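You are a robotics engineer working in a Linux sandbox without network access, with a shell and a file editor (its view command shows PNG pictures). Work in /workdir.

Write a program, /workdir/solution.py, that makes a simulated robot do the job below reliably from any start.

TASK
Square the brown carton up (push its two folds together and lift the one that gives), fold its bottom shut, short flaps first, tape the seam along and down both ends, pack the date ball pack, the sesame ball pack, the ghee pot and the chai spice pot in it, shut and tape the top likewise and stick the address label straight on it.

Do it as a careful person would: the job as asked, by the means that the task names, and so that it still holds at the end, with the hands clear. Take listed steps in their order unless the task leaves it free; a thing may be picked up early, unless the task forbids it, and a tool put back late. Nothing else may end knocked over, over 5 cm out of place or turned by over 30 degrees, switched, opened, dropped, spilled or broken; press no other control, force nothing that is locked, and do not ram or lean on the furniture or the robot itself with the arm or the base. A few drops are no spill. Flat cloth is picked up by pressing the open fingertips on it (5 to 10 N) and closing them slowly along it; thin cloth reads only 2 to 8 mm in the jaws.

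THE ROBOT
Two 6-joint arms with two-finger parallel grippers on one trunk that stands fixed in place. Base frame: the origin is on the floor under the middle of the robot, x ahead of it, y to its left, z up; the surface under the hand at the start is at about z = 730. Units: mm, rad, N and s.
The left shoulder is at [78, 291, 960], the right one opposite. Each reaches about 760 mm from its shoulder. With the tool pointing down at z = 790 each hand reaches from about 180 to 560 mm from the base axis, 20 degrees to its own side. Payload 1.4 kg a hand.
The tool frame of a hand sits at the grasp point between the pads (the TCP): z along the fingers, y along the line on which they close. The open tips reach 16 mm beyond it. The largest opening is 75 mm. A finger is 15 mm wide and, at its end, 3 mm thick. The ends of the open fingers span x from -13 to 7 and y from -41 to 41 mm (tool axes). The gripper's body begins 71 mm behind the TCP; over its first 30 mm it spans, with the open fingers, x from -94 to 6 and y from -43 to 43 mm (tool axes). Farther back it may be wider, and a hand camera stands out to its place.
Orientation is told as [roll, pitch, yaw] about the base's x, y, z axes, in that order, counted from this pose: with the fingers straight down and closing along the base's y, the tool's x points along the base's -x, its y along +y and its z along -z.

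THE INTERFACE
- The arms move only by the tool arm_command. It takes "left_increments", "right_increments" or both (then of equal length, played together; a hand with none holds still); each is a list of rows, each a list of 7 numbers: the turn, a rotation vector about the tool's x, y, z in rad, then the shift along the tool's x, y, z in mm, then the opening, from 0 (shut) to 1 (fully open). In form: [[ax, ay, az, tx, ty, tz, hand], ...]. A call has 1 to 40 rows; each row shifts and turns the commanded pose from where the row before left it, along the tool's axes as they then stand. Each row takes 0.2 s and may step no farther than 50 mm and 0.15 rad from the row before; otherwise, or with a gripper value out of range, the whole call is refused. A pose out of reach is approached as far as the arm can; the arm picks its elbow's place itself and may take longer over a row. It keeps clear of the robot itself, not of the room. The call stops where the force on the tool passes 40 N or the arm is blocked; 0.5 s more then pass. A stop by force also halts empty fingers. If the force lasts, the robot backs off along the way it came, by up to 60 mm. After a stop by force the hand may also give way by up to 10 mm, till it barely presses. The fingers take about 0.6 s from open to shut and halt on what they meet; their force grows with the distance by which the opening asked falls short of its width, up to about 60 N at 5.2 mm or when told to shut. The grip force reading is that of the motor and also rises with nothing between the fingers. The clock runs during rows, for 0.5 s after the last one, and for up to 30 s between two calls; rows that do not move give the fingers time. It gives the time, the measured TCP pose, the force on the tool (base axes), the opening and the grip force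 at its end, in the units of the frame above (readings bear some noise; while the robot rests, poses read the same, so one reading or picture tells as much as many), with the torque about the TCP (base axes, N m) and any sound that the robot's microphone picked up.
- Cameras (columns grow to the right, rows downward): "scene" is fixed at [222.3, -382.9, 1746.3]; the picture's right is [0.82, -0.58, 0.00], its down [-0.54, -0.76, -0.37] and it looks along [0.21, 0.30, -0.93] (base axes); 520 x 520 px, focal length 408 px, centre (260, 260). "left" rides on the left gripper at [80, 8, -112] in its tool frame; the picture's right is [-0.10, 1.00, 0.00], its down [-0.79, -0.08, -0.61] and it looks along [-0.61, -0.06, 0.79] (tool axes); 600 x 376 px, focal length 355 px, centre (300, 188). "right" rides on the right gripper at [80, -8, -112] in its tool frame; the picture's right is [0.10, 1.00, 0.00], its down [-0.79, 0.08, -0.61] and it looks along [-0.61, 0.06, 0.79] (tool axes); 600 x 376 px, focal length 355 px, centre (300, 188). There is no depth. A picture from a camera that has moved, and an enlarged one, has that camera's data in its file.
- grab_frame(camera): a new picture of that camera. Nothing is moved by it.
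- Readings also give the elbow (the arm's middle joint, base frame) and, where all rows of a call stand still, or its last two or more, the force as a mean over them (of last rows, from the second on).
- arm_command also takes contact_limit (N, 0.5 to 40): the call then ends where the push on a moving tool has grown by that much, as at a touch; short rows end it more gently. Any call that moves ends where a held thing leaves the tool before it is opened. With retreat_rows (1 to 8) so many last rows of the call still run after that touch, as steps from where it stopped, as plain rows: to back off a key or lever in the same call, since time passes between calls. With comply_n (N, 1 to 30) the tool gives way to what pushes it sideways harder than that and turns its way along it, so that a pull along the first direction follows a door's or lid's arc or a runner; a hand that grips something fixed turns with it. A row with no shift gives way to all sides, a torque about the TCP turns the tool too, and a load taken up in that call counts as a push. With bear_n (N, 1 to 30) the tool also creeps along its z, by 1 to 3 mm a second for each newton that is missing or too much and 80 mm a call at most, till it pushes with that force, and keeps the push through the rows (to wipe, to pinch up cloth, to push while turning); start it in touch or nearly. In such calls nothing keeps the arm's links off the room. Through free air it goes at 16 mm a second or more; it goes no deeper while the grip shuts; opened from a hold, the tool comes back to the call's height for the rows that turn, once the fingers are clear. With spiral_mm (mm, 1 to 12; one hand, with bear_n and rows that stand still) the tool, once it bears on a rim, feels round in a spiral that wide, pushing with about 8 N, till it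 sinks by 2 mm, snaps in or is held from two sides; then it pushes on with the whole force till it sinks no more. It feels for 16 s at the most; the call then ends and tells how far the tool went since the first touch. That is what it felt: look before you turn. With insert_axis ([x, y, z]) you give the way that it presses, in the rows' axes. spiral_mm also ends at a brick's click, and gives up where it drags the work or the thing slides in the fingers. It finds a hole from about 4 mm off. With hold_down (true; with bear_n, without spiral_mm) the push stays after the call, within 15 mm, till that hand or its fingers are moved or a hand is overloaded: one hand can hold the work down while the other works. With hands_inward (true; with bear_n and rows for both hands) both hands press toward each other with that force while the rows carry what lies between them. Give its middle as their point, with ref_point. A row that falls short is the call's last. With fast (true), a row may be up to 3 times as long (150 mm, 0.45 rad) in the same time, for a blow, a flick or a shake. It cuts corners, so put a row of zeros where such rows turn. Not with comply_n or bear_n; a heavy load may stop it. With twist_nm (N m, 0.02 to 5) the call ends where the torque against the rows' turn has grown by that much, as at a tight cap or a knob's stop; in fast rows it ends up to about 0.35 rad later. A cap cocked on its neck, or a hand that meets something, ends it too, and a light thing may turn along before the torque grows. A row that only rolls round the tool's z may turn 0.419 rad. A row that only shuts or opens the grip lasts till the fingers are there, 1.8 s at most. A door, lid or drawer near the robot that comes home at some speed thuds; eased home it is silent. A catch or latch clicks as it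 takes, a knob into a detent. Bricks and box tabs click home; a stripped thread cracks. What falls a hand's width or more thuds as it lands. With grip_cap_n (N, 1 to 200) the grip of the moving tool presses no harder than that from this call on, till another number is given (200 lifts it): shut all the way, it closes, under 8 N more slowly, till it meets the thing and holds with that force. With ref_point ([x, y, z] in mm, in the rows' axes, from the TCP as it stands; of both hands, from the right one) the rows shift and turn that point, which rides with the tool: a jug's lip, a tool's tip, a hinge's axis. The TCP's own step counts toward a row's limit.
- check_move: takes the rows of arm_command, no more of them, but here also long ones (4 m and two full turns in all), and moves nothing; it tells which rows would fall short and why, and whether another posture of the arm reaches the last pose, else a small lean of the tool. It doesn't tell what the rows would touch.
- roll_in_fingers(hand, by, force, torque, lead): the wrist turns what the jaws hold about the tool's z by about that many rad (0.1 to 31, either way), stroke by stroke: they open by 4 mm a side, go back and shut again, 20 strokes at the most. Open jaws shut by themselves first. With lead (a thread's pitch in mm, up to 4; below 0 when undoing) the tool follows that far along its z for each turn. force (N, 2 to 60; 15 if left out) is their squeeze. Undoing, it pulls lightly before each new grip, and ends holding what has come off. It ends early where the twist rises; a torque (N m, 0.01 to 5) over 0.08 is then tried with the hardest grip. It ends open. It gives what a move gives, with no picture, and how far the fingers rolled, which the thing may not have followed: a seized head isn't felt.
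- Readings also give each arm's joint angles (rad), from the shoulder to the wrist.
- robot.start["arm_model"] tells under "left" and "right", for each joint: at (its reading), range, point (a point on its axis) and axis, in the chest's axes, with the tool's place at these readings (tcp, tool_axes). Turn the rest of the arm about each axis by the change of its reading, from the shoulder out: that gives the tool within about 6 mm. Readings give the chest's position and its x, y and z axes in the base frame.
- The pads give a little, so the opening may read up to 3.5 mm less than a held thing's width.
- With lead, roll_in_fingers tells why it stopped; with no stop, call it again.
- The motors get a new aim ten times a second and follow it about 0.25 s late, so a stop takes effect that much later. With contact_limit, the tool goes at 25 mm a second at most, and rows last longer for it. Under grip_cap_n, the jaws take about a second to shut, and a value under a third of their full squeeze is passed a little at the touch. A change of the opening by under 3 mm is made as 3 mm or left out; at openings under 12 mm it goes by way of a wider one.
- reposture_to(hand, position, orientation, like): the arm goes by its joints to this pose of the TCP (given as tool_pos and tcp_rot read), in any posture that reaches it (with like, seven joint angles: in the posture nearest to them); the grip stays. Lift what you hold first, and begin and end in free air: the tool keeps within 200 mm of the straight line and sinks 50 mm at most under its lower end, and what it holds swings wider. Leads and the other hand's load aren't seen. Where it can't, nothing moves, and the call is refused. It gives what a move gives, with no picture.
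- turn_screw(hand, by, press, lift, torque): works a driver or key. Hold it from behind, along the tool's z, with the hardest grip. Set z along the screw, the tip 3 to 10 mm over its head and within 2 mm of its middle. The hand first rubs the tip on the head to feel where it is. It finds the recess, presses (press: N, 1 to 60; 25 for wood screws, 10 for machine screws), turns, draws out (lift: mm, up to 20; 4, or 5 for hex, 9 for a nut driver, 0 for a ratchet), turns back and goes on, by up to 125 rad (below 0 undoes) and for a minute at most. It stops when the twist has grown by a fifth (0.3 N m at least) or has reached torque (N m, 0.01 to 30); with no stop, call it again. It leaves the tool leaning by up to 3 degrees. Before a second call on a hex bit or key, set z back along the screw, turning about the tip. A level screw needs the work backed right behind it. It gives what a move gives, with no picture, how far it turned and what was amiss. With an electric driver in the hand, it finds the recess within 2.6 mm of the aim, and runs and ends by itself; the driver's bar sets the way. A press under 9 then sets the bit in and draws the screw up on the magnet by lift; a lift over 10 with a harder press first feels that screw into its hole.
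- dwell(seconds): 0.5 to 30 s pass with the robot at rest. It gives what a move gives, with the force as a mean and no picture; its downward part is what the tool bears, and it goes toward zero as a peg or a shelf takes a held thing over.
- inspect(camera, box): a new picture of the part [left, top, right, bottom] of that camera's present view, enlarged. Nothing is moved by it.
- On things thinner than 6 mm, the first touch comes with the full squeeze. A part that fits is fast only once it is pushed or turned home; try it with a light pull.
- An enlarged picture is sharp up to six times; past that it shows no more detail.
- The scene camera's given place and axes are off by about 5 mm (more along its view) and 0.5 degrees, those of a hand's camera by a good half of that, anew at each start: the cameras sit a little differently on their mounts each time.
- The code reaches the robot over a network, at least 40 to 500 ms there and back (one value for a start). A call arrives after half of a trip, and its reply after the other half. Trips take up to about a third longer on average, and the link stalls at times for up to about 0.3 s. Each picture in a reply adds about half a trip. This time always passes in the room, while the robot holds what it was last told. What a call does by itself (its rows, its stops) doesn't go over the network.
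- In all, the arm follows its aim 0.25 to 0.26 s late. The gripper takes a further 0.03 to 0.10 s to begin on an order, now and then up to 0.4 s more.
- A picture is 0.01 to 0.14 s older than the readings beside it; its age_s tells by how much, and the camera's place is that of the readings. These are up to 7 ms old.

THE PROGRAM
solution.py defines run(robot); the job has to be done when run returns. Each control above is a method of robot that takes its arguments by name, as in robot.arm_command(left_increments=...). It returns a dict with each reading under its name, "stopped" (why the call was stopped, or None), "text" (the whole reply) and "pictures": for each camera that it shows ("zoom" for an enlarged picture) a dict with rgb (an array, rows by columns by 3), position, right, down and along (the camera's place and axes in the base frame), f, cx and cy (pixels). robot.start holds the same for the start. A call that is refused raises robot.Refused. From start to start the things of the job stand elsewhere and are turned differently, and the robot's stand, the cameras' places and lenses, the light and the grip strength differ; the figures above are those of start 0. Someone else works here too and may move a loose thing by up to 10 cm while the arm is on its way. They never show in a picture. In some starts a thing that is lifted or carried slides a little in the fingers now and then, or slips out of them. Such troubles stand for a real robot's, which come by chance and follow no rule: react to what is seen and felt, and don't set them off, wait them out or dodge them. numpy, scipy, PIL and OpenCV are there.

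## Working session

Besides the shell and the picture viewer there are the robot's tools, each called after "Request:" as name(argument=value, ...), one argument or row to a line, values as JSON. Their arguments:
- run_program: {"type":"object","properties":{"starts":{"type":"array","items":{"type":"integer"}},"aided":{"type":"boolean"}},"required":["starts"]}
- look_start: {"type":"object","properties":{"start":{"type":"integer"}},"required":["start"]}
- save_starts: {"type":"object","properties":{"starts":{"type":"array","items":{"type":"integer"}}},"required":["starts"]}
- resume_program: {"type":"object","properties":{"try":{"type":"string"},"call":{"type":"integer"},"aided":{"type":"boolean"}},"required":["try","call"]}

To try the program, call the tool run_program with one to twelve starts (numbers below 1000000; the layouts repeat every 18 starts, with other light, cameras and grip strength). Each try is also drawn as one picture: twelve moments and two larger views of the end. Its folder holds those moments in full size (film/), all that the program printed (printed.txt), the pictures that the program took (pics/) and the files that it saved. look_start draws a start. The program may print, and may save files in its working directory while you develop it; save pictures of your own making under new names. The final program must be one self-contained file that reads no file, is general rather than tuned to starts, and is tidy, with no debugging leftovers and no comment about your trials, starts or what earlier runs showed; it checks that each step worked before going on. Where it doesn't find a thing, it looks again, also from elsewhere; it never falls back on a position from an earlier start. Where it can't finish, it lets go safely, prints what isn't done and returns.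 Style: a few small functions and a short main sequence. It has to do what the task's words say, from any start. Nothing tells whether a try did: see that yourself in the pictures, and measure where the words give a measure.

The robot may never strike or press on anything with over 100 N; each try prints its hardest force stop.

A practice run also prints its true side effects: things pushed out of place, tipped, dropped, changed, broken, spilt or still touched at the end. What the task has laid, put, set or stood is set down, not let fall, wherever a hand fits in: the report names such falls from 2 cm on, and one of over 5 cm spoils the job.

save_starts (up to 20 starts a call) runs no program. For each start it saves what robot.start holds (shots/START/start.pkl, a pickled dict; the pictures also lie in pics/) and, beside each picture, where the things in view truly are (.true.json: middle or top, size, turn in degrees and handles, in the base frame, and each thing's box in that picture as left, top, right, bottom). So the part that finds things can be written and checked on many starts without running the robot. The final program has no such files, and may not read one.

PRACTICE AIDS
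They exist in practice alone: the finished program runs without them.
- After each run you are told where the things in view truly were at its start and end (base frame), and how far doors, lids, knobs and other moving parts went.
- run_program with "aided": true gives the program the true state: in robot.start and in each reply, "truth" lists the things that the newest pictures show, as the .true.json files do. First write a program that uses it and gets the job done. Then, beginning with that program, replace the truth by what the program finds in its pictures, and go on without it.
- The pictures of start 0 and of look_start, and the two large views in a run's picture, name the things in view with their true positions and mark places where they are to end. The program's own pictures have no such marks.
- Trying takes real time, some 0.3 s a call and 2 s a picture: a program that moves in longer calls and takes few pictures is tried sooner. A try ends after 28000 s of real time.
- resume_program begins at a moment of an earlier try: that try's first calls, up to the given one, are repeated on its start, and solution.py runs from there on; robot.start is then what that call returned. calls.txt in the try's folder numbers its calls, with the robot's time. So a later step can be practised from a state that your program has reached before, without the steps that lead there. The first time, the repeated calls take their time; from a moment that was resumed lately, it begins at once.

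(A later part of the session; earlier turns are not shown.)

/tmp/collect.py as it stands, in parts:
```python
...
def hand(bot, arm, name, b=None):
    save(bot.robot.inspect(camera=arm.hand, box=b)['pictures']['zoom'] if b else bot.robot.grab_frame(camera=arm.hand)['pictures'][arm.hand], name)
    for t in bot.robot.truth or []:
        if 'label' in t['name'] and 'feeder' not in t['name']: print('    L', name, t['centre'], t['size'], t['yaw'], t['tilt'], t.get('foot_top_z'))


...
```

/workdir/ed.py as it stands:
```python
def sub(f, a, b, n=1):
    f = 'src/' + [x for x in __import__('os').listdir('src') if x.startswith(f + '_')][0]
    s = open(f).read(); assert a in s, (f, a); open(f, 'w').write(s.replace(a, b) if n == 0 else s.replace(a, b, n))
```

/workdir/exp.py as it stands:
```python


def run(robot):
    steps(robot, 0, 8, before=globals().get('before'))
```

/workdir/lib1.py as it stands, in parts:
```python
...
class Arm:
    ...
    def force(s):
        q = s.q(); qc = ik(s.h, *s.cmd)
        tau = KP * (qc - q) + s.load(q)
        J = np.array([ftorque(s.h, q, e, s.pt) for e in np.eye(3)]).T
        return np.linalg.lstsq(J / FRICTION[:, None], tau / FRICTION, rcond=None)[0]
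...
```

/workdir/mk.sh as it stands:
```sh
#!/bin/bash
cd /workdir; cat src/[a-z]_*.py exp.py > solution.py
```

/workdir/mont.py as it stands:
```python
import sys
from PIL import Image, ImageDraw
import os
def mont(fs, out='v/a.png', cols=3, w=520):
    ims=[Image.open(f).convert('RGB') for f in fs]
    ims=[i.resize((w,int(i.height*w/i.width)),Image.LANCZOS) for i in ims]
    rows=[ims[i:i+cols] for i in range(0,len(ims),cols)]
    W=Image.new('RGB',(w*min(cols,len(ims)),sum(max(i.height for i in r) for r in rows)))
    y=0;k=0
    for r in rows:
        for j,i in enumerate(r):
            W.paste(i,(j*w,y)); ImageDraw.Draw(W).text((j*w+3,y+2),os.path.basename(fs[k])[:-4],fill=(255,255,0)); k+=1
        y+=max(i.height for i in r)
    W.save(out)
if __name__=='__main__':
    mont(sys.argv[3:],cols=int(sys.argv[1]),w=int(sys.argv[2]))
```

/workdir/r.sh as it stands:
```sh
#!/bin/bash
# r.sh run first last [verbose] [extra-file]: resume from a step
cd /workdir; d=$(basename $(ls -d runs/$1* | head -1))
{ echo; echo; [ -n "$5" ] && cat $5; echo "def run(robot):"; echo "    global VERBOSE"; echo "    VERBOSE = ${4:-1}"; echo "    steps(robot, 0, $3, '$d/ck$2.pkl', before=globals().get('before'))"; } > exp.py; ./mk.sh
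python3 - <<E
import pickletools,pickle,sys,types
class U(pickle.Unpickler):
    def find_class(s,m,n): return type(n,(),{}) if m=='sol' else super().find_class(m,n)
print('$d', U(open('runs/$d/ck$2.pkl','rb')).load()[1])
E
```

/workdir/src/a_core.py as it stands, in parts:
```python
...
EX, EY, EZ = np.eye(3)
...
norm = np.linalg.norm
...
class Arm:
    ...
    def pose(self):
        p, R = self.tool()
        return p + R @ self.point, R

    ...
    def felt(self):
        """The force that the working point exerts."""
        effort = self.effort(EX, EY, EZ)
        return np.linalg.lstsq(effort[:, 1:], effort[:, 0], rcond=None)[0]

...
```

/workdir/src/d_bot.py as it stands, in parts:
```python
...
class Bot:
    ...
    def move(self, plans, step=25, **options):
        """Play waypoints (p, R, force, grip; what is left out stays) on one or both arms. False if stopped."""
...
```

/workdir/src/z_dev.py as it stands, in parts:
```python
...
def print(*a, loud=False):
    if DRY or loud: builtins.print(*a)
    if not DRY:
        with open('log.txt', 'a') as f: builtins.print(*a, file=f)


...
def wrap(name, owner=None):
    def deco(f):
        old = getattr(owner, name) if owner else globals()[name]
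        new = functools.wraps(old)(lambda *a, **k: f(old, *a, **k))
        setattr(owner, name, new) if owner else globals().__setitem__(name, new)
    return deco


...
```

```bash
cd /workdir; for n in 0 6 9 13; do echo == $n; grep -v '^      \[' runs/080_start$n/log.txt | cut -c1-210 | tail -n +14; done; cat /tmp/d1.txt /tmp/d2.txt | cut -c1-150
```

```text
== 0
  see 77 chai s sure 3.6 [394 141 761   0] moved [-122  -78    0    0] true-seen [ 2 -4  0] 15
#0 find the things @0 t199 cpu 31 m 0.16 s 999 g 19 
  T 78 s0 []
#1 clear gun @78 t199 cpu 0 m 9.00 s 999 g 999 
  T 79 s1 []
  see 86 carton sure 2.2 [ 406 -186  740   -1] moved [3 0 0 0]
  T 86  [('', ([407.0, -113.0, 732.0], -91.0)), ('left', 2.0)]
  see 123 carton sure 1.6 [ 402 -145  809   89] moved [ -5 -10   0   0]
#2 square the carton @79 t299 cpu 5 m 0.16 s 31 g 23 
  see 129 tape g sure 1.5 [ 428 -596  759   -3] moved [0 0 0 0]
#3 turn gun @124 t331 cpu 3 m 0.24 s 999 g 48 
  T 142 s3 c[ 403 -141  810] d[ 4 -1  1] r[2 0 0] w86.2 up[? -0 0 0] dn[? -0 ? 0]
#4 choose @142 t331 cpu 1 m 9.00 s 999 g 999 
  see 149 carton sure 1.5 [ 402 -142  809   89] moved [0 4 0 0]
  T 149  c[ 403 -141  808] d[ 1 -1 -1] r[1 0 0] w86.2 up[0 -0 ? ?] dn[0 -0 0 0]
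  see 162 carton sure 2.0 [ 416 -112  809  108] moved [  6 -12   0  -1]
#5 lay ready @142 t372 cpu 9 m 0.16 s 8 g 25 
  see 172 carton sure 1.4 [ 416 -110  809  109] moved [0 2 0 1]
  T 172  c[ 416 -109  809] d[1 0 0] r[ 1  0 -1] w86.2 up[0 -0 0 0] dn[? -0 ? 0]
#6 crease left @163 t449 cpu 5 m 0.16 s -2l[331 -74 789] g 25 
  see 200 carton sure 1.6 [ 418 -113  809  110] moved [ 2 -3  0  1]
  T 200  c[ 418 -110  808] d[ 3 -1 -1] r[ 1  0 -1] w86.0 up[38 -0 0 0] dn[0 ? ? 0]
#7 crease right @193 t511 cpu 6 m 0.16 s 2 g 21 
  see 237 carton sure 1.3 [ 425 -117  809  109] moved [ 7 -4  0 -1]
  T 237  c[ 421 -112  809] d[6 2 0] r[1 1 0] w83.0 up[36 34 -2 -2] dn[0 -0 ? ?]
  see 254 carton sure 0.7 [ 416 -146  856  142] moved [-34 -46   0   6] NOT FOUND
  see 255 carton sure 0.8 [ 418 -148  856  143] moved [-32 -48   0   7] NOT FOUND
  see 259 carton sure 0.7 [ 416 -146  856  142] moved [-34 -46   0   6] NOT FOUND
  T 259  c[ 447 -131  810] d[-20  24 -46] r[-69  57   3] w83.9 up[36 ? -1 -1] dn[0 ? 1 1]
  see 263 carton sure 0.6 [ 415 -146  856  142] moved [-35 -46   0   6] NOT FOUND
  T 263  c[ 447 -131  809] d[-19  24 -47] r[-69  57   4] w83.9 up[36 ? -1 ?] dn[0 -0 1 1]
  see 266 carton sure 0.8 [ 389 -178  856  143] moved [-61 -78   0   7] NOT FOUND
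  T 266  c[ 447 -131  809] d[-19  24 -47] r[-69  57   4] w83.9 up[36 ? -1 ?] dn[0 -0 1 1]
  see 269 carton sure 0.5 [ 452 -116  856  142] moved [  2 -16   0   6] NOT FOUND
  T 269  c[ 447 -131  809] d[-19  24 -47] r[-69  57   4] w83.9 up[? ? -1 ?] dn[0 -0 1 1]
  see 272 carton sure 0.8 [ 412 -174  856  142] moved [-38 -74   0   6] NOT FOUND
  T 272  c[ 447 -131  809] d[-20  24 -47] r[-69  57   4] w83.9 up[36 ? -1 -1] dn[0 -0 1 1]
  FAILED the carton is not to be seen ['stand_up:1171', 'locate:847'] step 8
    272  l [283.3 402.7 969.6] e [ 1.3 -0.8 -0.4] [-0.1 -0.4  0.2] F [-0.2  0.3  0.3] o 0.0
    272  r [ 350.7 -123.6 1023. ] e [ 1.9 -0.8  3.8] [ 0.5  0.2 -0. ] F [-3.5  0.   1.6] o 75.0
#8 stand up @230 t625 cpu 30 m 0.16 s 3 g 21 
  T 273 s8 c[ 447 -131  809] d[-20  24 -47] r[-69  57   4] w83.9 up[36 ? -1 -1] dn[0 -0 1 1]
== 6
  see 79 chai s sure 3.4 [458  44 761   0] moved [  16 -144    0    0] true-seen [ 4 -1  0] -12
#0 find the things @0 t183 cpu 33 m 0.15 s 999 g 25 
  T 80 s0 [('', ([350.0, -172.0, 732.0], -81.0))]
  see 85 tape g sure 1.6 [ 369 -522  759    6] moved [0 2 0 1]
#1 clear gun @80 t231 cpu 3 m 0.28 s 999 g 47 
  T 102 s1 [('', ([350.0, -172.0, 732.0], -81.0))]
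  see 109 carton sure 2.2 [ 359 -244  740    9] moved [1 0 0 0]
  T 109  [('', ([350.0, -172.0, 732.0], -81.0)), ('left', 2.0)]
  !! 125 stopped in row 5 (left hand): the arm was blocked (hand on something outside); the commanded pose is now the measured one
  see 145 carton sure 1.5 [ 350 -221  809  101] moved [ -1 -28   0   1]
#2 square the carton @102 t317 cpu 5 m 0.18 s 14 g 22 
  see 151 tape g sure 1.5 [ 375 -561  759    8] moved [0 0 0 1]
#3 turn gun @146 t353 cpu 3 m 0.21 s 999 g 49 
  T 170 s3 c[ 354 -177  812] d[ 43 -13   3] r[16  1 -2] w62.2 up[? -0 1 0] dn[? -0 ? 0]
#4 choose @170 t353 cpu 1 m 9.00 s 999 g 999 
  see 177 carton sure 0.9 [ 290 -168  809   90] moved [-60  53   0 -10] NOT FOUND
  T 177  c[ 350 -184  797] d[ 37  -7 -12] r[6 1 1] w56.0 up[-0 -0 1 ?] dn[0 -0 0 ?]
  see 180 carton sure 1.3 [ 347 -247  809  102] moved [ -2 -26   0   1]
  see 187 carton sure 1.1 [ 226 -378  809   87] moved [-121 -131    0  -15]
  T 187  c[ 340 -208  791] d[ 177 -105  -18] r[ 8 -1 23] w47.7 up[-0 -0 ? ?] dn[0 -0 0 ?]
  see 194 carton sure 0.8 [ 337 -292  809  119] moved [111  86   0  33] NOT FOUND
  T 194  c[ 305 -264  763] d[119 -73 -46] r[23  8 34] w27.8 up[1 1 -0 -1] dn[-0 ? 1 ?]
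  see 197 carton sure 0.9 [ 340 -429  809  120] moved [114 -50   0  33] NOT FOUND
  T 197  c[ 301 -263  781] d[120 -69 -28] r[25 -2 37] wNone up[1 1 -0 -1] dn[? ? ? ?]
  see 201 carton sure 0.8 [ 228 -188  809   90] moved [  2 190   0   3] NOT FOUND
  T 201  c[ 306 -268  759] d[115 -74 -50] r[28  2 33] w27.8 up[1 ? -0 -1] dn[-0 1 1 0]
  see 205 carton sure 0.5 [ 296 -364  809  120] moved [70 14  0 33] NOT FOUND
  T 205  c[ 310 -273  760] d[110 -78 -49] r[21 -4 35] w27.8 up[1 ? ? -1] dn[-0 1 1 0]
  see 208 carton sure 0.7 [ 345 -421  809  114] moved [119 -42   0  27] NOT FOUND
  T 208  c[ 311 -276  775] d[108 -79 -34] r[24  3 30] w27.8 up[1 1 -0 -1] dn[? 1 ? 0]
  see 211 carton sure 0.8 [ 365 -254  809  116] moved [139 124   0  30] NOT FOUND
  T 211  c[ 314 -278  788] d[105 -82 -21] r[33  8 28] w27.8 up[? 1 -0 -1] dn[? 1 ? 0]
  see 214 carton sure 0.6 [ 355 -436  809  111] moved [129 -58   0  24] NOT FOUND
  T 214  c[ 309 -275  764] d[108 -77 -45] r[20 10 28] w27.8 up[1 1 -0 -1] dn[? ? ? 0]
  FAILED the carton is not to be seen ['lay_ready:1157', 'drag:1149', 'lead:1127', 'approach:856', 'locate:847'] step 5
    214  l [280.5 403.  955.2] e [ -1.6  -0.5 -14.8] [-1.9 -0.6  0.3] F [-0.5  1.1 11.8] o 0.0
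    214  r [ 225.4 -380.9  939.4] e [-1.1  6.9  8.8] [ 3.7  1.7 -1.3] F [ 4.5  0.1 -5.3] o 75.0
#5 lay ready @170 t489 cpu 44 m 0.12 s 999 g -21r[ 387 -394  840] <<<
  T 215 s5 c[ 309 -275  764] d[108 -77 -45] r[20 10 28] w27.8 up[1 1 -0 -1] dn[? ? ? 0]
== 9
  see 80 chai s sure 2.3 [495 194 761   0] moved [125  75   0   0] true-seen [0 1 0] 12
#0 find the things @0 t194 cpu 32 m 0.16 s 999 g 19 
  T 81 s0 [('', ([411.0, -243.0, 732.0], -75.0))]
  see 86 tape g sure 2.0 [ 417 -582  759   -1] moved [2 1 0 0]
#1 clear gun @81 t242 cpu 3 m 0.22 s 999 g 47 
  T 101 s1 [('', ([411.0, -243.0, 732.0], -75.0))]
  see 108 carton sure 2.1 [ 431 -315  740   15] moved [1 0 0 0]
  T 108  [('', ([411.0, -243.0, 732.0], -75.0)), ('left', 2.0)]
  !! 125 stopped in row 5 (left hand): the arm was blocked (hand on something outside); the commanded pose is now the measured one
  FAILED the fold slips from the fingers ['square:1084', 'lead_fold:1076'] step 2
    126  l [ 410.2 -212.2  791.7] e [ 28.6 -82.8  59.5] [-19.   -9.3  -1.2] F [-1.3  3.   1.1] o 0.0
    126  r [ 413.  -373.5  799. ] e [-61.5 104.8  11.4] [22.8 16.9 -1.6] F [ 0.4 -2.2 -3.6] o 39.7
#2 square the carton @101 t291 cpu 4 m 0.21 s 22 g 33 
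  T 127 s2 [('', ([413.0, -248.0, 732.0], -75.0)), ('left', 2.0)]
== 13
  see 79 chai s sure 3.7 [481 100 761   0] moved [   9 -146    0    0] true-seen [ 5 -4  0] -15
#0 find the things @0 t193 cpu 31 m 0.15 s 999 g 28 
  T 80 s0 [('', ([442.0, -160.0, 732.0], -64.0))]
  see 85 tape g sure 2.3 [ 448 -497  759   -1] moved [2 4 0 1]
#1 clear gun @80 t241 cpu 3 m 0.28 s 999 g 45 
  T 100 s1 [('', ([442.0, -160.0, 732.0], -64.0))]
  see 107 carton sure 2.3 [ 470 -224  740   26] moved [0 0 0 0]
  T 107  [('', ([442.0, -160.0, 732.0], -64.0)), ('left', 2.0)]
  !! 124 stopped in row 25 (left hand): the arm was blocked (hand on something outside); the commanded pose is now the measured one
  !! 125 stopped in row 32 (left hand): the arm was blocked (hand on something outside); the commanded pose is now the measured one
  FAILED the fold slips from the fingers ['square:1084', 'lead_fold:1076'] step 2
    126  l [ 439.4 -132.   800.3] e [ 55.  -79.7  68.9] [-18.6 -13.3  -0.1] F [-1.5  2.4  0.6] o 0.0
    126  r [ 462.4 -282.1  792.5] e [-81.9  93.9   6.7] [18.8 20.8  0.8] F [ 1.3 -2.1 -3.6] o 39.5
#2 square the carton @100 t300 cpu 4 m 0.21 s 25 g 36 
  T 127 s2 [('', ([447.0, -170.0, 732.0], -66.0)), ('left', 2.0)]
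```

```bash
cd /workdir; python3 mont.py 3 520 runs/080_start9/s2.png runs/080_start13/s2.png runs/080_start6/s2.png runs/080_start0/s7.png runs/080_start0/s8.png runs/080_start6/s5.png; cat /tmp/sq.py /tmp/each.py
```

```text
@wrap('move', Bot)
def _(old, bot, plans, *a, **k):
    r = old(bot, plans, *a, **k)
    if len(plans) == 2 and bot.left.goal[0][2] < 760:
        c = bot.carton; o = ''
        for arm in bot.arms:
            p = (arm.pose()[0] - c.centre) @ c.axes; g = (arm.goal[0] - c.centre) @ c.axes; F = arm.felt() @ c.axes
            o += f' {arm.hand[0]} {p[0]:.0f} {p[1]:.1f} {p[2] + 10:.1f} goal {g[1]:.1f} {g[2] + 10:.1f} F {F[1]:.1f} {F[2]:.1f} o{arm.opening:.0f} |'
        print(bot.robot.n, o)
        if bot.right.force @ c.axes[:, 1] > 2 and LOG.setdefault('np', 0) < 3:
            LOG['np'] += 1; handpic(bot, bot.left, f"l{LOG['np']}"); handpic(bot, bot.right, f"r{LOG['np']}"); peek(bot, f"m{LOG['np']}", size=480)
    return r
@wrap('feel_table')
def _(old, bot, plans):
    z = [w[0]['p'][2] for w in plans.values()]; old(bot, plans); print('table', [w[0]['p'][2] - a for w, a in zip(plans.values(), z)], [told(w[3]['R']) for w in plans.values()])
@wrap('move', Bot)
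def _(old, bot, plans, *a, **k):
    r = old(bot, plans, *a, **k)
    if any(arm.force.any() for arm in bot.arms): show(bot, *plans); peek(bot, f'm{bot.robot.n}', size=400)
    return r
```

View /workdir/v/a.png

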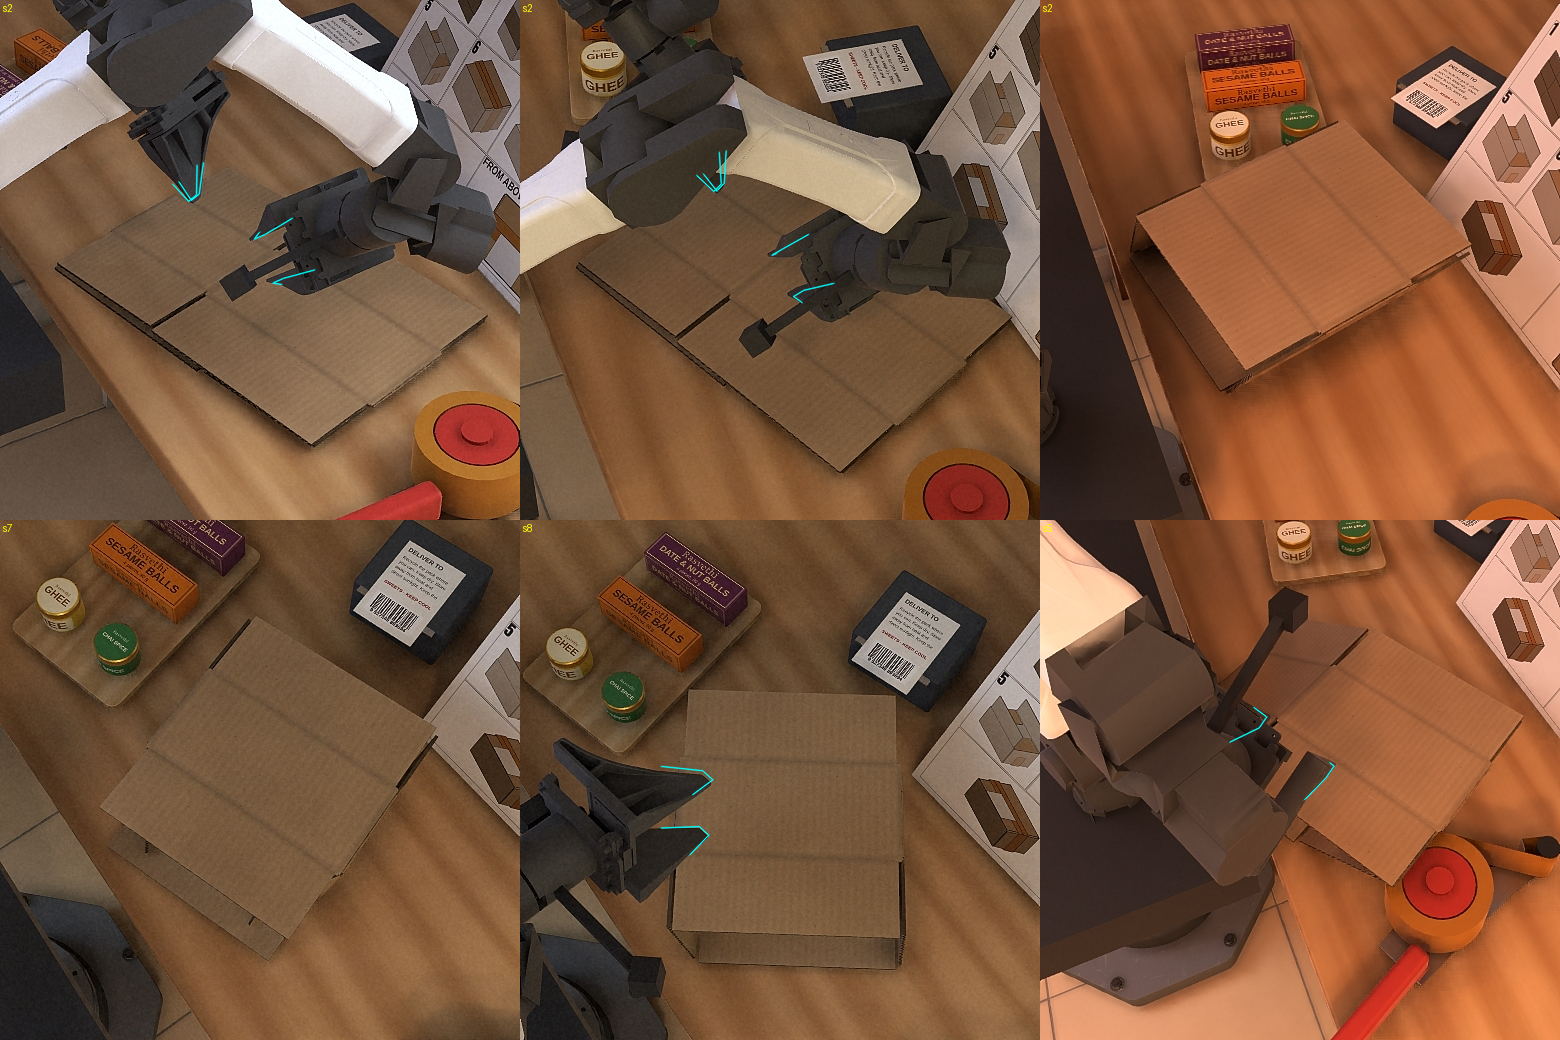

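```bash
cd /workdir; ./r.sh 080_start9 2 2 1 /tmp/sq.py; cat /tmp/d1.txt /tmp/d2.txt | cut -c1-150; ps aux | grep dry.py | head -3
```

```text
080_start9 101
agent     9599  0.0  0.0   4320  2644 ?        S    00:28   0:00 grep dry.py
```

Request:
resume_program(
  try="080_start9",
  call=101,
  aided=true,
)

```text
start 9: the program ran to its end; ended at 297 s after 37 calls; force stops 0; side effects: none; picture: runs/081_start9/film.png
truly, at the start (base frame, mm): brown carton middle [411.0, -243.0, 732.0], turned -75.0 degrees; date ball pack middle [329.0, 112.0, 761.0], turned 102.0 degrees; brown carton inside top [368.0, -255.0, 808.0], turned -75.0 degrees; sesame ball pack middle [412.0, 130.0, 761.0], turned 102.0 degrees; ghee pot middle [515.0, 107.0, 763.0], turned 102.0 degrees; chai spice pot middle [495.0, 195.0, 761.0], turned 102.0 degrees; address label middle [679.0, -27.0, 805.0], turned -90.0 degrees; brown carton left bottom flap middle [320.0, -232.0, 738.0], turned to 0.0 degrees (shut 90.0, open 0.0); brown carton left wall middle [402.0, -209.0, 738.0], turned to 2.0 degrees (shut 90.0, open 0.0); brown carton front bottom flap middle [325.0, -266.0, 732.0], turned to 0.0 degrees (shut 90.0, open 0.0); brown carton left top flap middle [484.0, -187.0, 738.0], turned to 0.0 degrees (shut 90.0, open 0.0); brown carton front top flap middle [497.0, -220.0, 732.0], turned to 0.0 degrees (shut 90.0, open 0.0); brown carton back bottom flap middle [365.0, -411.0, 741.0], turned to 0.0 degrees (shut 90.0, open 0.0); brown carton back wall middle [450.0, -388.0, 741.0], turned to 178.0 degrees (shut 90.0, open 0.0); order board middle [427.0, 134.0, 736.0], turned 102.0 degrees; brown carton right bottom flap middle [378.0, -444.0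, 734.0], turned to -0.0 degrees (shut 90.0, open 0.0)
truly, at the end (base frame, mm): brown carton middle [420.0, -257.0, 732.0], turned -76.0 degrees; date ball pack middle [329.0, 112.0, 761.0], turned 102.0 degrees; brown carton inside top [376.0, -268.0, 808.0], turned -76.0 degrees; sesame ball pack middle [412.0, 130.0, 761.0], turned 102.0 degrees; chai spice pot middle [495.0, 195.0, 761.0], turned 102.0 degrees; address label middle [679.0, -27.0, 805.0], turned -90.0 degrees; brown carton left wall middle [411.0, -223.0, 738.0], turned to 2.0 degrees (shut 90.0, open 0.0); brown carton back wall middle [456.0, -402.0, 741.0], turned to 178.0 degrees (shut 90.0, open 0.0); brown carton left bottom flap middle [329.0, -244.0, 738.0], turned to 0.0 degrees (shut 90.0, open 0.0); brown carton back bottom flap middle [370.0, -424.0, 741.0], turned to 0.1 degrees (shut 90.0, open 0.0); brown carton left top flap middle [493.0, -202.0, 738.0], turned to 0.0 degrees (shut 90.0, open 0.0); brown carton front bottom flap middle [333.0, -279.0, 732.0], turned to 0.0 degrees (shut 90.0, open 0.0); brown carton front top flap middle [506.0, -235.0, 732.0], turned to -0.0 degrees (shut 90.0, open 0.0); brown carton right wall middle [465.0, -437.0, 734.0], turned to 2.0 degrees (shut 90.0, open 0.0); brown carton right bottom flap middle [383.0, -457.0, 734.0], turned to -0.0 degrees (shut 90.0, open 0.0); brown carton back top flap middle [542.0, -381.0, 741.0], turned to 0.1 degrees (shut 90.0, open 0.0)
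truly, parts that move: brown carton left bottom flap turns from 90 (shut) to 0 (open) degrees: 0 at the start, 0 to 0 on the way, 0 at the end; brown carton left wall turns from 90 (shut) to 0 (open) degrees: 2 at the start, 2 to 2 on the way, 2 at the end; brown carton front bottom flap turns from 90 (shut) to 0 (open) degrees: 0 at the start, 0 to 0 on the way, 0 at the end; brown carton left top flap turns from 90 (shut) to 0 (open) degrees: 0 at the start, 0 to 0 on the way, 0 at the end; brown carton front top flap turns from 90 (shut) to 0 (open) degrees: 0 at the start, 0 to 0 on the way, -0 at the end; brown carton back bottom flap turns from 90 (shut) to 0 (open) degrees: 0 at the start, 0 to 0.1 on the way, 0.1 at the end; brown carton back wall turns from 90 (shut) to 0 (open) degrees: 178 at the start, 178 to 178 on the way, 178 at the end; brown carton right bottom flap turns from 90 (shut) to 0 (open) degrees: -0 at the start, -0.1 to -0 on the way, -0 at the end
  FAILED the fold slips from the fingers ['square:1084', 'lead_fold:1076'] step 2
```

```bash
cd /workdir; cut -c1-200 runs/081_start9/log.txt; python3 mont.py 3 520 runs/081_start9/{l1,r1,m1,l2,r2,m2}.png;  cat /tmp/d1.txt /tmp/d2.txt | cut -c1-150
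```

```text
  see 108 carton sure 2.0 [ 430 -316  740   15] moved [0 0 0 0]
  T 108  [('', ([411.0, -243.0, 732.0], -75.0)), ('left', 2.0)]
109  l 2 192.7 10.9 goal 192.0 10.0 F -0.5 -1.0 o0 | r 1 -198.3 19.2 goal -196.9 17.2 F 0.2 -1.2 o40 |
110  l -1 192.1 8.3 goal 192.0 10.0 F -0.1 -0.1 o0 | r 1 -198.6 17.7 goal -196.9 17.2 F 0.2 -1.4 o40 |
111  l -3 193.9 3.7 goal 192.0 0.0 F -1.9 -6.2 o0 | r -2 -196.5 8.2 goal -196.9 0.2 F 0.5 -7.7 o55 |
112  l -2 194.5 4.0 goal 192.0 3.3 F -1.6 -4.4 o0 | r -1 -194.9 10.8 goal -196.9 19.8 F -0.1 1.6 o41 |
table [np.float64(1.27863614953651), np.float64(2.5905377818834268)] ['tilt 21 az -60 yaw 17', 'tilt 28 az 59 yaw 8']
125  l -3 195.6 3.3 goal 192.0 3.3 F -6.7 -4.3 o0 | r 3 -176.9 11.8 goal -177.9 11.8 F 5.3 1.0 o41 |
  T 128 m1 [('', ([412.0, -232.0, 732.0], -76.0)), ('left', 2.0)]
129  l -2 197.7 2.0 goal 192.0 3.3 F -20.5 -3.9 o0 | r 3 -178.3 11.6 goal -177.9 11.8 F 18.8 1.0 o42 |
  T 132 m2 [('', ([412.0, -232.0, 732.0], -75.0)), ('left', 2.0)]
  !! 133 stopped in row 5 (left hand): the arm was blocked (hand on something outside); the commanded pose is now the measured one
133  l -3 197.5 4.4 goal 197.5 4.4 F 0.1 0.1 o0 | r 10 -190.9 24.8 goal -190.9 24.8 F 0.0 -0.1 o41 |
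134  l 7 105.1 62.9 goal 192.0 3.3 F 2.8 0.8 o0 | r -33 -49.4 70.0 goal -169.0 57.9 F -2.7 -3.3 o41 |
  T 137 m3 [('', ([420.0, -257.0, 732.0], -76.0)), ('left', 2.0)]
  FAILED the fold slips from the fingers ['square:1084', 'lead_fold:1076'] step 2
    137  l [ 408.5 -212.4  792.9] e [ 29.3 -82.   59.6] [-19.   -9.2  -1. ] F [-1.2  2.6  0.8] o 0.0
    137  r [ 411.4 -371.8  800. ] e [-63.3 106.6  12.1] [23.2 17.3 -1.2] F [ 0.6 -2.7 -3.3] o 40.6
#2 square the carton @101 t296 cpu 5 m 0.21 s 22 g 33 
  T 138 s2 [('', ([420.0, -257.0, 732.0], -76.0)), ('left', 2.0)]
=== layout 0
END 35 @ 566
station [ 450. -100.  136.] real 75
=== layout 1
#19 date ball pack @287 t715 cpu 1 m 0.18 s -20l[ 413 -297  782] g 35 <<<
#20 sesame ball pack @308 t754 cpu 1 m 0.11 s -20l[ 458 -271  782] g 19 <<<
  FAILED a hand is held up ['pull_packs:1565', 'follow:722'] step 21
    336  l [ 441.7 -298.   876.3] e [-15.8  24.2  -5.7] [ 0.  0. -0.] F [ 4.7 -7.9 -9.4] o 56.0
    336  r [ -31.8 -527.1  970. ] e [0.  0.1 0. ] [ 0. -0.  0.] F [ 0.  0. -0.] o 0
#21 pull @329 t764 cpu 1 m -0.18l[ 458 -322  882] s 9 g 16 <<<
station [ 410. -240.  120.] real 58
=== layout 2
#6 crease left @61 t200 cpu 3 m 0.19 s -9l[295 -65 789] g 28 <<<
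#19 date ball pack @270 t673 cpu 1 m 0.13 s -10l[ 469 -195  888] g 25 <<<
#20 sesame ball pack @291 t710 cpu 1 m 0.08 s -10l[ 515 -151  888] g 33 <<<
#21 pull @312 t729 cpu 0 m 0.25 s -9l[ 497 -179  758] g 42 <<<
END 35 @ 565
station [ 450. -130.  134.] real 197
=== layout 3
#2 square the carton @16 t112 cpu 1 m 0.19 s -13r[ 263 -466  735] g 26 <<<
#6 crease left @78 t223 cpu 3 m 0.12 s -18l[ 271 -157  789] g 18 <<<
#19 date ball pack @289 t712 cpu 1 m 0.15 s -11l[ 455 -265  781] g 35 <<<
#20 sesame ball pack @310 t752 cpu 1 m 0.14 s -11l[ 499 -231  781] g 20 <<<
#21 pull @331 t775 cpu 1 m -0.18l[ 483 -254  926] s -30l[ 502 -280  758] g 16 <<<
#22 ghee pot @347 t816 cpu 1 m -0.08l[ 469 -240  944] s -1l[ 391 -183  823] g 19 <<<
END 35 @ 587
station [ 440. -200.  128.] real 82
=== layout 4
END 35 @ 579
station [ 450. -100.  136.] real 94
=== layout 5
  FAILED the date ball pack does not stay in its place ['pack:1537', 'approach:862'] step 19
    285  l [536.4 141.  812.9] e [-0.  0.  0.] [ 0.  0. -0.] F [  3.6  -4.7 -11.4] o 62.0
    285  r [ -31.8 -527.1  970. ] e [0.  0.1 0. ] [ 0. -0.  0.] F [ 0.  0. -0.] o 0
#19 date ball pack @273 t665 cpu 2 m -0.18l[536 141 813] s 999 g 33 <<<
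station [ 450. -100.  136.] real 49
=== layout 6
#19 date ball pack @287 t716 cpu 0 m 0.31 s -11l[ 446 -252  884] g 24 <<<
#20 sesame ball pack @308 t753 cpu 0 m 0.31 s -11l[ 484 -224  884] g 26 <<<
#21 pull @329 t773 cpu 0 m 0.07 s -15l[ 470 -245  758] g 24 <<<
END 35 @ 582
station [ 430. -190.  126.] real 68
=== layout 7
END 35 @ 581
station [ 450. -100.  136.] real 74
=== layout 8
END 35 @ 566
station [ 450. -100.  136.] real 67
```

View /workdir/v/a.png

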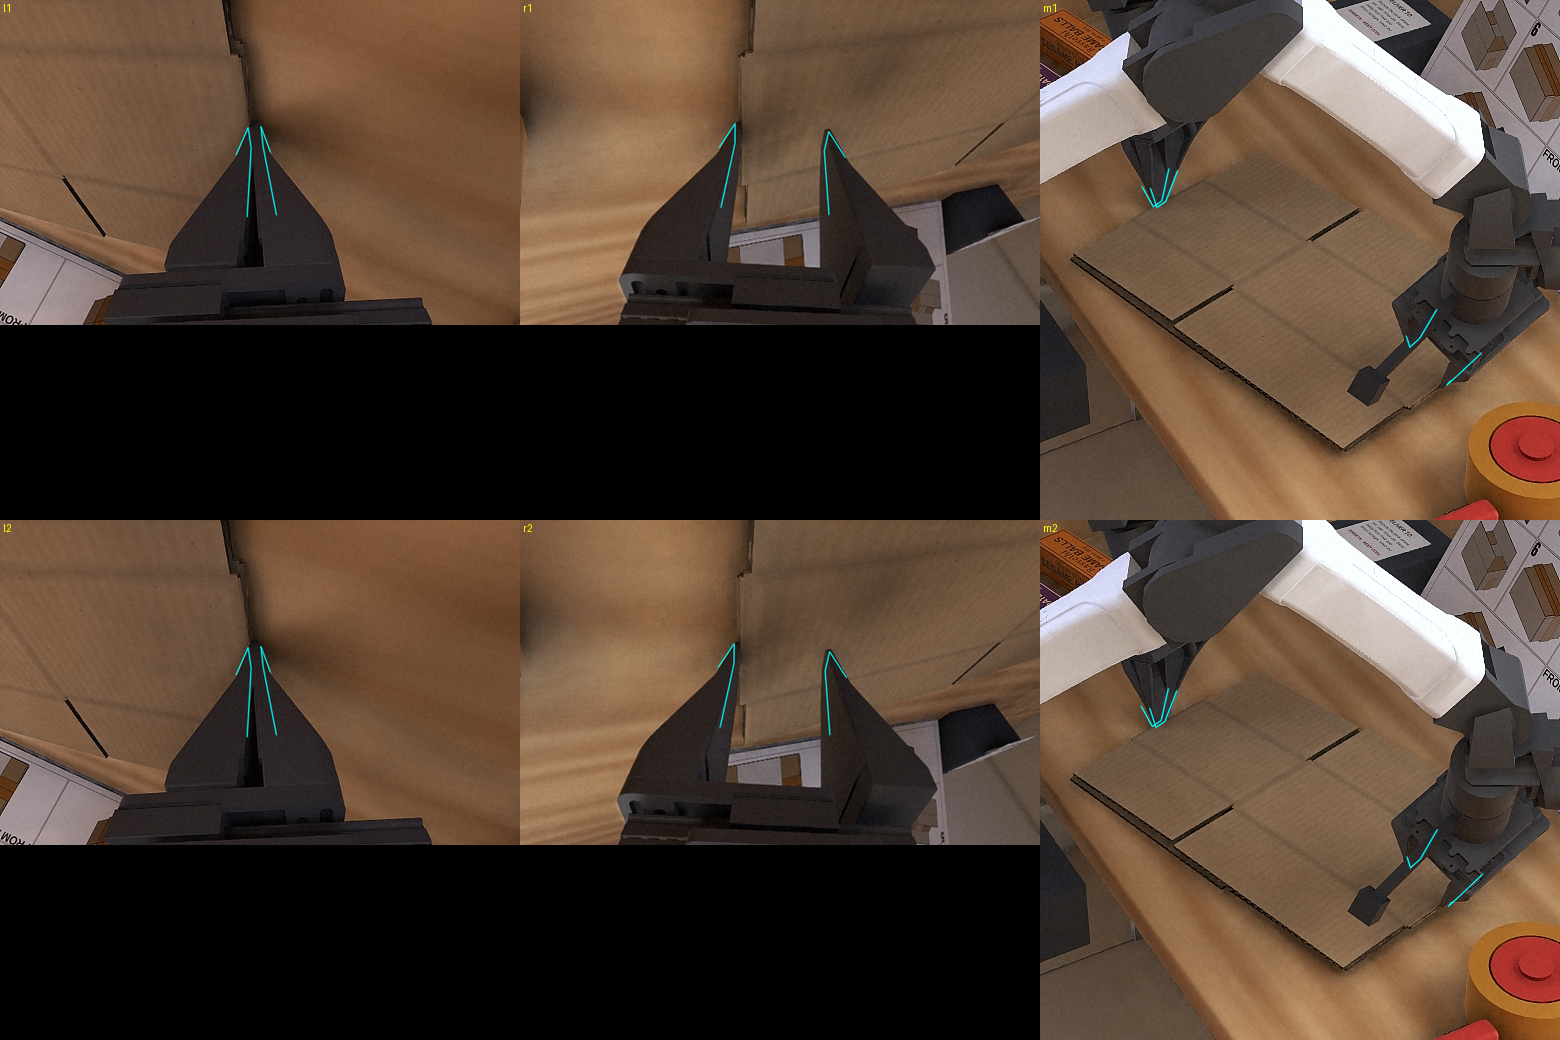

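```bash
cd /workdir; python3 - <<'E'
from ed import sub
sub('f', "-(force @ along) * along - 3 * (height == 0) * EZ, -20)", "-.8 * (force @ along) * along - 16 * (height == 0) * EZ, -20)")
E
cat /tmp/d2.txt | cut -c1-150; ./r.sh 080_start13 2 2 1 /tmp/sq.py
```

```text
080_start13 100
```

Request:
resume_program(
  try="080_start13",
  call=100,
  aided=true,
)

```text
start 13: the program ran to its end; ended at 297 s after 33 calls; force stops 0; side effects: none; picture: runs/082_start13/film.png
truly, at the start (base frame, mm): brown carton middle [442.0, -160.0, 732.0], turned -64.0 degrees; date ball pack middle [489.0, 282.0, 761.0], turned -15.0 degrees; brown carton inside top [402.0, -180.0, 808.0], turned -64.0 degrees; sesame ball pack middle [467.0, 200.0, 761.0], turned -15.0 degrees; ghee pot middle [399.0, 119.0, 763.0], turned -15.0 degrees; chai spice pot middle [486.0, 96.0, 761.0], turned -15.0 degrees; address label middle [648.0, -33.0, 805.0], turned -97.0 degrees; brown carton left bottom flap middle [350.0, -166.0, 738.0], turned to 0.0 degrees (shut 90.0, open 0.0); brown carton front bottom flap middle [362.0, -199.0, 732.0], turned to 0.0 degrees (shut 90.0, open 0.0); brown carton left wall middle [427.0, -129.0, 738.0], turned to 2.0 degrees (shut 90.0, open 0.0); brown carton left top flap middle [503.0, -92.0, 738.0], turned to 0.0 degrees (shut 90.0, open 0.0); brown carton back bottom flap middle [427.0, -334.0, 741.0], turned to 0.0 degrees (shut 90.0, open 0.0); brown carton front top flap middle [522.0, -122.0, 732.0], turned to 0.0 degrees (shut 90.0, open 0.0); brown carton back wall middle [507.0, -295.0, 741.0], turned to 178.0 degrees (shut 90.0, open 0.0); brown carton back top flap middle [587.0, -257.0, 741.0], turned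 to 0.0 degrees (shut 90.0, open 0.0); order board middle [464.0, 185.0, 736.0], turned -15.0 degrees
truly, at the end (base frame, mm): brown carton middle [439.0, -150.0, 732.0], turned -65.0 degrees; date ball pack middle [489.0, 282.0, 761.0], turned -15.0 degrees; brown carton inside top [398.0, -169.0, 808.0], turned -65.0 degrees; sesame ball pack middle [467.0, 200.0, 761.0], turned -15.0 degrees; ghee pot middle [399.0, 119.0, 763.0], turned -15.0 degrees; chai spice pot middle [486.0, 96.0, 761.0], turned -15.0 degrees; address label middle [648.0, -33.0, 805.0], turned -97.0 degrees; brown carton left wall middle [424.0, -118.0, 738.0], turned to 2.0 degrees (shut 90.0, open 0.0); brown carton back wall middle [501.0, -286.0, 741.0], turned to 178.0 degrees (shut 90.0, open 0.0); brown carton back bottom flap middle [420.0, -323.0, 741.0], turned to 0.0 degrees (shut 90.0, open 0.0); brown carton right wall middle [516.0, -318.0, 734.0], turned to 2.0 degrees (shut 90.0, open 0.0); brown carton right bottom flap middle [438.0, -354.0, 734.0], turned to -0.0 degrees (shut 90.0, open 0.0); brown carton left bottom flap middle [347.0, -153.0, 738.0], turned to 0.0 degrees (shut 90.0, open 0.0); brown carton left top flap middle [501.0, -83.0, 738.0], turned to 0.0 degrees (shut 90.0, open 0.0); brown carton front bottom flap middle [358.0, -187.0, 732.0], turned to 0.0 degrees (shut 90.0, open 0.0); brown carton back top flap middle [582.0, -249.0, 741.0], turned to 0.1 degrees (shut 90.0, open 0.0)
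truly, parts that move: brown carton left bottom flap turns from 90 (shut) to 0 (open) degrees: 0 at the start, 0 to 0 on the way, 0 at the end; brown carton front bottom flap turns from 90 (shut) to 0 (open) degrees: 0 at the start, 0 to 0 on the way, 0 at the end; brown carton left wall turns from 90 (shut) to 0 (open) degrees: 2 at the start, 2 to 2 on the way, 2 at the end; brown carton left top flap turns from 90 (shut) to 0 (open) degrees: 0 at the start, 0 to 0 on the way, 0 at the end; brown carton back bottom flap turns from 90 (shut) to 0 (open) degrees: 0 at the start, 0 to 0 on the way, 0 at the end; brown carton front top flap turns from 90 (shut) to 0 (open) degrees: 0 at the start, 0 to 0 on the way, 0 at the end; brown carton back wall turns from 90 (shut) to 0 (open) degrees: 178 at the start, 178 to 178 on the way, 178 at the end; brown carton back top flap turns from 90 (shut) to 0 (open) degrees: 0 at the start, 0 to 0.1 on the way, 0.1 at the end
  FAILED the fold slips from the fingers ['square:1084', 'lead_fold:1076'] step 2
```

```bash
cd /workdir; cut -c1-200 runs/082_start13/log.txt; ls -la /tmp/d2.txt /tmp/dry/*/ck35.pkl; free -m
```

```text
  see 107 carton sure 2.4 [ 470 -224  740   26] moved [0 0 0 0]
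  T 107  [('', ([442.0, -160.0, 732.0], -64.0)), ('left', 2.0)]
108  l 2 189.8 11.5 goal 192.0 10.0 F -1.1 -1.7 o0 | r 1 -196.8 18.8 goal -196.9 17.2 F -0.2 -1.0 o40 |
109  l -1 191.9 8.7 goal 192.0 10.0 F -0.6 -0.8 o0 | r -0 -197.0 15.4 goal -196.9 17.2 F -0.2 -0.3 o40 |
110  l -1 195.8 2.4 goal 192.0 0.0 F -2.6 -7.3 o0 | r -2 -194.7 5.6 goal -196.9 0.2 F -0.2 -6.1 o56 |
111  l -3 195.0 2.6 goal 192.0 2.0 F -1.3 -18.1 o0 | r -3 -194.5 9.7 goal -196.9 16.8 F -0.3 1.3 o40 |
table [np.float64(-0.02003728448721631), np.float64(-0.45479330712828414)] ['tilt 21 az -49 yaw 28', 'tilt 32 az 63 yaw 17']
120  l -5 195.3 2.0 goal 192.0 2.0 F -5.6 -17.9 o0 | r 1 -175.9 9.5 goal -177.9 8.8 F 4.9 0.3 o40 |
  T 123 m1 [('', ([439.0, -149.0, 732.0], -65.0)), ('left', 2.0)]
124  l -4 197.2 1.6 goal 192.0 2.0 F -17.0 -18.0 o0 | r 2 -176.3 8.3 goal -177.9 8.8 F 18.3 0.9 o41 |
  T 127 m2 [('', ([439.0, -149.0, 732.0], -65.0)), ('left', 2.0)]
  !! 128 stopped in row 5 (right hand): the arm was blocked (hand on something outside); the commanded pose is now the measured one
128  l -4 202.4 2.7 goal 202.4 2.7 F -0.0 -0.1 o0 | r 5 -185.2 21.4 goal -185.2 21.4 F 0.0 -0.1 o40 |
129  l -3 198.2 1.2 goal 192.0 2.0 F -13.1 -17.3 o0 | r -33 -50.6 58.4 goal -169.0 54.8 F -2.3 -3.4 o40 |
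  T 132 m3 [('', ([439.0, -150.0, 732.0], -65.0)), ('left', 2.0)]
  FAILED the fold slips from the fingers ['square:1084', 'lead_fold:1076'] step 2
    132  l [379.  -48.2 731.2] e [-5.5  4.2 -0.7] [ 0.7  1.6 -0.2] F [  5.7 -11.8 -17.3] o 0.0
    132  r [ 462.7 -284.3  788.4] e [-81.7  91.7   3.6] [18.6 21.   0.2] F [ 1.2 -1.9 -3.4] o 39.5
#2 square the carton @100 t295 cpu 6 m 0.21 s 24 g 36 
  T 133 s2 [('', ([439.0, -150.0, 732.0], -65.0)), ('left', 2.0)]
-rw-r--r-- 1 agent agent      0 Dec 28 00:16 /tmp/d2.txt
-rw-r--r-- 1 agent agent 825751 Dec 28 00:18 /tmp/dry/0/ck35.pkl
-rw-r--r-- 1 agent agent 825720 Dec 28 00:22 /tmp/dry/2/ck35.pkl
-rw-r--r-- 1 agent agent 825720 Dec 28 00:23 /tmp/dry/3/ck35.pkl
-rw-r--r-- 1 agent agent 825751 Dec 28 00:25 /tmp/dry/4/ck35.pkl
-rw-r--r-- 1 agent agent 825720 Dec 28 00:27 /tmp/dry/6/ck35.pkl
-rw-r--r-- 1 agent agent 825751 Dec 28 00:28 /tmp/dry/7/ck35.pkl
-rw-r--r-- 1 agent agent 825720 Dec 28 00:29 /tmp/dry/8/ck35.pkl
-rw-r--r-- 1 agent agent 825751 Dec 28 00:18 /tmp/dry/9/ck35.pkl
               total        used        free      shared  buff/cache   available
Mem:            3984         333        3384          13         495        3651
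Swap:              0           0           0
```

```bash
cd /workdir; python3 - <<'E'
from ed import sub
sub('d', "def move(self, plans, step=25, **options):", "def move(self, plans, step=25, batch=40, **options):")
sub('d', "range(0, len(rows[arm]), 40):", "range(0, len(rows[arm]), batch):")
sub('d', "rows[arm][i:i + 40]", "rows[arm][i:i + batch]")
sub('f', '''    """Go on while the fold stays in the right hand's fingers."""
    for ways in zip(*plans.values()):
        bot.move({arm: [way] for arm, way in zip(plans, ways)}, 5)
        if norm(bot.right.pose()[0] - bot.right.goal[0]) > 45:
''', '''    """Go on while the fold stays in the right hand's fingers. In short calls, as a steady push in a long one counts as blocked."""
    for ways in zip(*plans.values()):
        moved = bot.move({arm: [way] for arm, way in zip(plans, ways)}, 5, 4)
        if not moved or norm(bot.right.pose()[0] - bot.right.goal[0]) > 45:
''')
E
cat > /tmp/sq.py <<'E'
@wrap('move', Bot)
def _(old, bot, plans, *a, **k):
    r = old(bot, plans, *a, **k)
    if bot.right.force.any() and not isinstance(bot.carton, Carton):
        c = bot.carton; o = ''
        for arm in plans:
            p = (arm.pose()[0] - c.centre) @ c.axes; g = (arm.goal[0] - c.centre) @ c.axes; F = arm.felt() @ c.axes
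            o += f' {arm.hand[0]} {p[0]:.0f} {p[1]:.0f} {p[2] + 10:.0f} goal {g[1]:.0f} {g[2] + 10:.0f} F {F[1]:.1f} {F[2]:.1f} off {norm(arm.command[0] - arm.reading[0]):.0f} |'
        print(bot.robot.n, o)
    return r
E
./r.sh 080_start13 2 2 1 /tmp/sq.py; cat /tmp/d2.txt; ls /tmp/dry/10; export OMP_NUM_THREADS=1; (V=-1 python3 -u dry.py 0-34 11 12 13 14 15 16 17 > /tmp/d2.txt 2>&1 &)
```

```text
080_start13 100
ck0.pkl
ck1.pkl
ck10.pkl
ck11.pkl
ck12.pkl
ck13.pkl
ck14.pkl
ck15.pkl
ck16.pkl
ck17.pkl
ck18.pkl
ck19.pkl
ck2.pkl
ck3.pkl
ck4.pkl
ck5.pkl
ck6.pkl
ck7.pkl
ck8.pkl
ck9.pkl
```

Request:
resume_program(
  try="080_start13",
  call=100,
  aided=true,
)

```text
start 13: the program ran to its end; ended at 290 s after 30 calls; force stops 0; side effects: post carton right is still touched; picture: runs/083_start13/film.png
truly, at the start (base frame, mm): brown carton middle [442.0, -160.0, 732.0], turned -64.0 degrees; date ball pack middle [489.0, 282.0, 761.0], turned -15.0 degrees; brown carton inside top [402.0, -180.0, 808.0], turned -64.0 degrees; sesame ball pack middle [467.0, 200.0, 761.0], turned -15.0 degrees; ghee pot middle [399.0, 119.0, 763.0], turned -15.0 degrees; chai spice pot middle [486.0, 96.0, 761.0], turned -15.0 degrees; address label middle [648.0, -33.0, 805.0], turned -97.0 degrees; brown carton left bottom flap middle [350.0, -166.0, 738.0], turned to 0.0 degrees (shut 90.0, open 0.0); brown carton front bottom flap middle [362.0, -199.0, 732.0], turned to 0.0 degrees (shut 90.0, open 0.0); brown carton left wall middle [427.0, -129.0, 738.0], turned to 2.0 degrees (shut 90.0, open 0.0); brown carton left top flap middle [503.0, -92.0, 738.0], turned to 0.0 degrees (shut 90.0, open 0.0); brown carton back bottom flap middle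 [427.0, -334.0, 741.0], turned to 0.0 degrees (shut 90.0, open 0.0); brown carton front top flap middle [522.0, -122.0, 732.0], turned to 0.0 degrees (shut 90.0, open 0.0); brown carton back wall middle [507.0, -295.0, 741.0], turned to 178.0 degrees (shut 90.0, open 0.0); brown carton back top flap middle [587.0, -257.0, 741.0], turned to 0.0 degrees (shut 90.0, open 0.0); order board middle [464.0, 185.0, 736.0], turned -15.0 degrees
truly, at the end (base frame, mm): brown carton middle [440.0, -150.0, 732.0], turned -65.0 degrees; date ball pack middle [489.0, 282.0, 761.0], turned -15.0 degrees; brown carton inside top [399.0, -168.0, 808.0], turned -65.0 degrees; sesame ball pack middle [467.0, 200.0, 761.0], turned -15.0 degrees; ghee pot middle [399.0, 119.0, 763.0], turned -15.0 degrees; chai spice pot middle [486.0, 96.0, 761.0], turned -15.0 degrees; address label middle [648.0, -33.0, 805.0], turned -97.0 degrees; brown carton right wall middle [517.0, -318.0, 734.0], turned to 2.0 degrees (shut 90.0, open 0.0); brown carton left wall middle [425.0, -118.0, 738.0], turned to 2.0 degrees (shut 90.0, open 0.0); brown carton back wall middle [502.0, -286.0, 741.0], turned to 178.0 degrees (shut 90.0, open 0.0); brown carton right bottom flap middle [439.0, -353.0, 734.0], turned to -0.0 degrees (shut 90.0, open 0.0); brown carton left bottom flap middle [348.0, -153.0, 738.0], turned to 0.0 degrees (shut 90.0, open 0.0); brown carton right top flap middle [594.0, -283.0, 734.0], turned to 0.0 degrees (shut 90.0, open 0.0); brown carton back bottom flap middle [421.0, -323.0, 741.0], turned to 0.0 degrees (shut 90.0, open 0.0); brown carton left top flap middle [502.0, -83.0, 738.0], turned to 0.0 degrees (shut 90.0, open 0.0); brown carton back top flap middle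 [583.0, -249.0, 741.0], turned to 0.0 degrees (shut 90.0, open 0.0)
truly, parts that move: brown carton left bottom flap turns from 90 (shut) to 0 (open) degrees: 0 at the start, 0 to 0 on the way, 0 at the end; brown carton front bottom flap turns from 90 (shut) to 0 (open) degrees: 0 at the start, 0 to 0 on the way, 0 at the end; brown carton left wall turns from 90 (shut) to 0 (open) degrees: 2 at the start, 2 to 2 on the way, 2 at the end; brown carton left top flap turns from 90 (shut) to 0 (open) degrees: 0 at the start, 0 to 0 on the way, 0 at the end; brown carton back bottom flap turns from 90 (shut) to 0 (open) degrees: 0 at the start, 0 to 0 on the way, 0 at the end; brown carton front top flap turns from 90 (shut) to 0 (open) degrees: 0 at the start, 0 to 0 on the way, 0 at the end; brown carton back wall turns from 90 (shut) to 0 (open) degrees: 178 at the start, 178 to 178 on the way, 178 at the end; brown carton back top flap turns from 90 (shut) to 0 (open) degrees: 0 at the start, 0 to 0 on the way, 0 at the end
  FAILED the fold slips from the fingers ['square:1084', 'lead_fold:1076'] step 2
```

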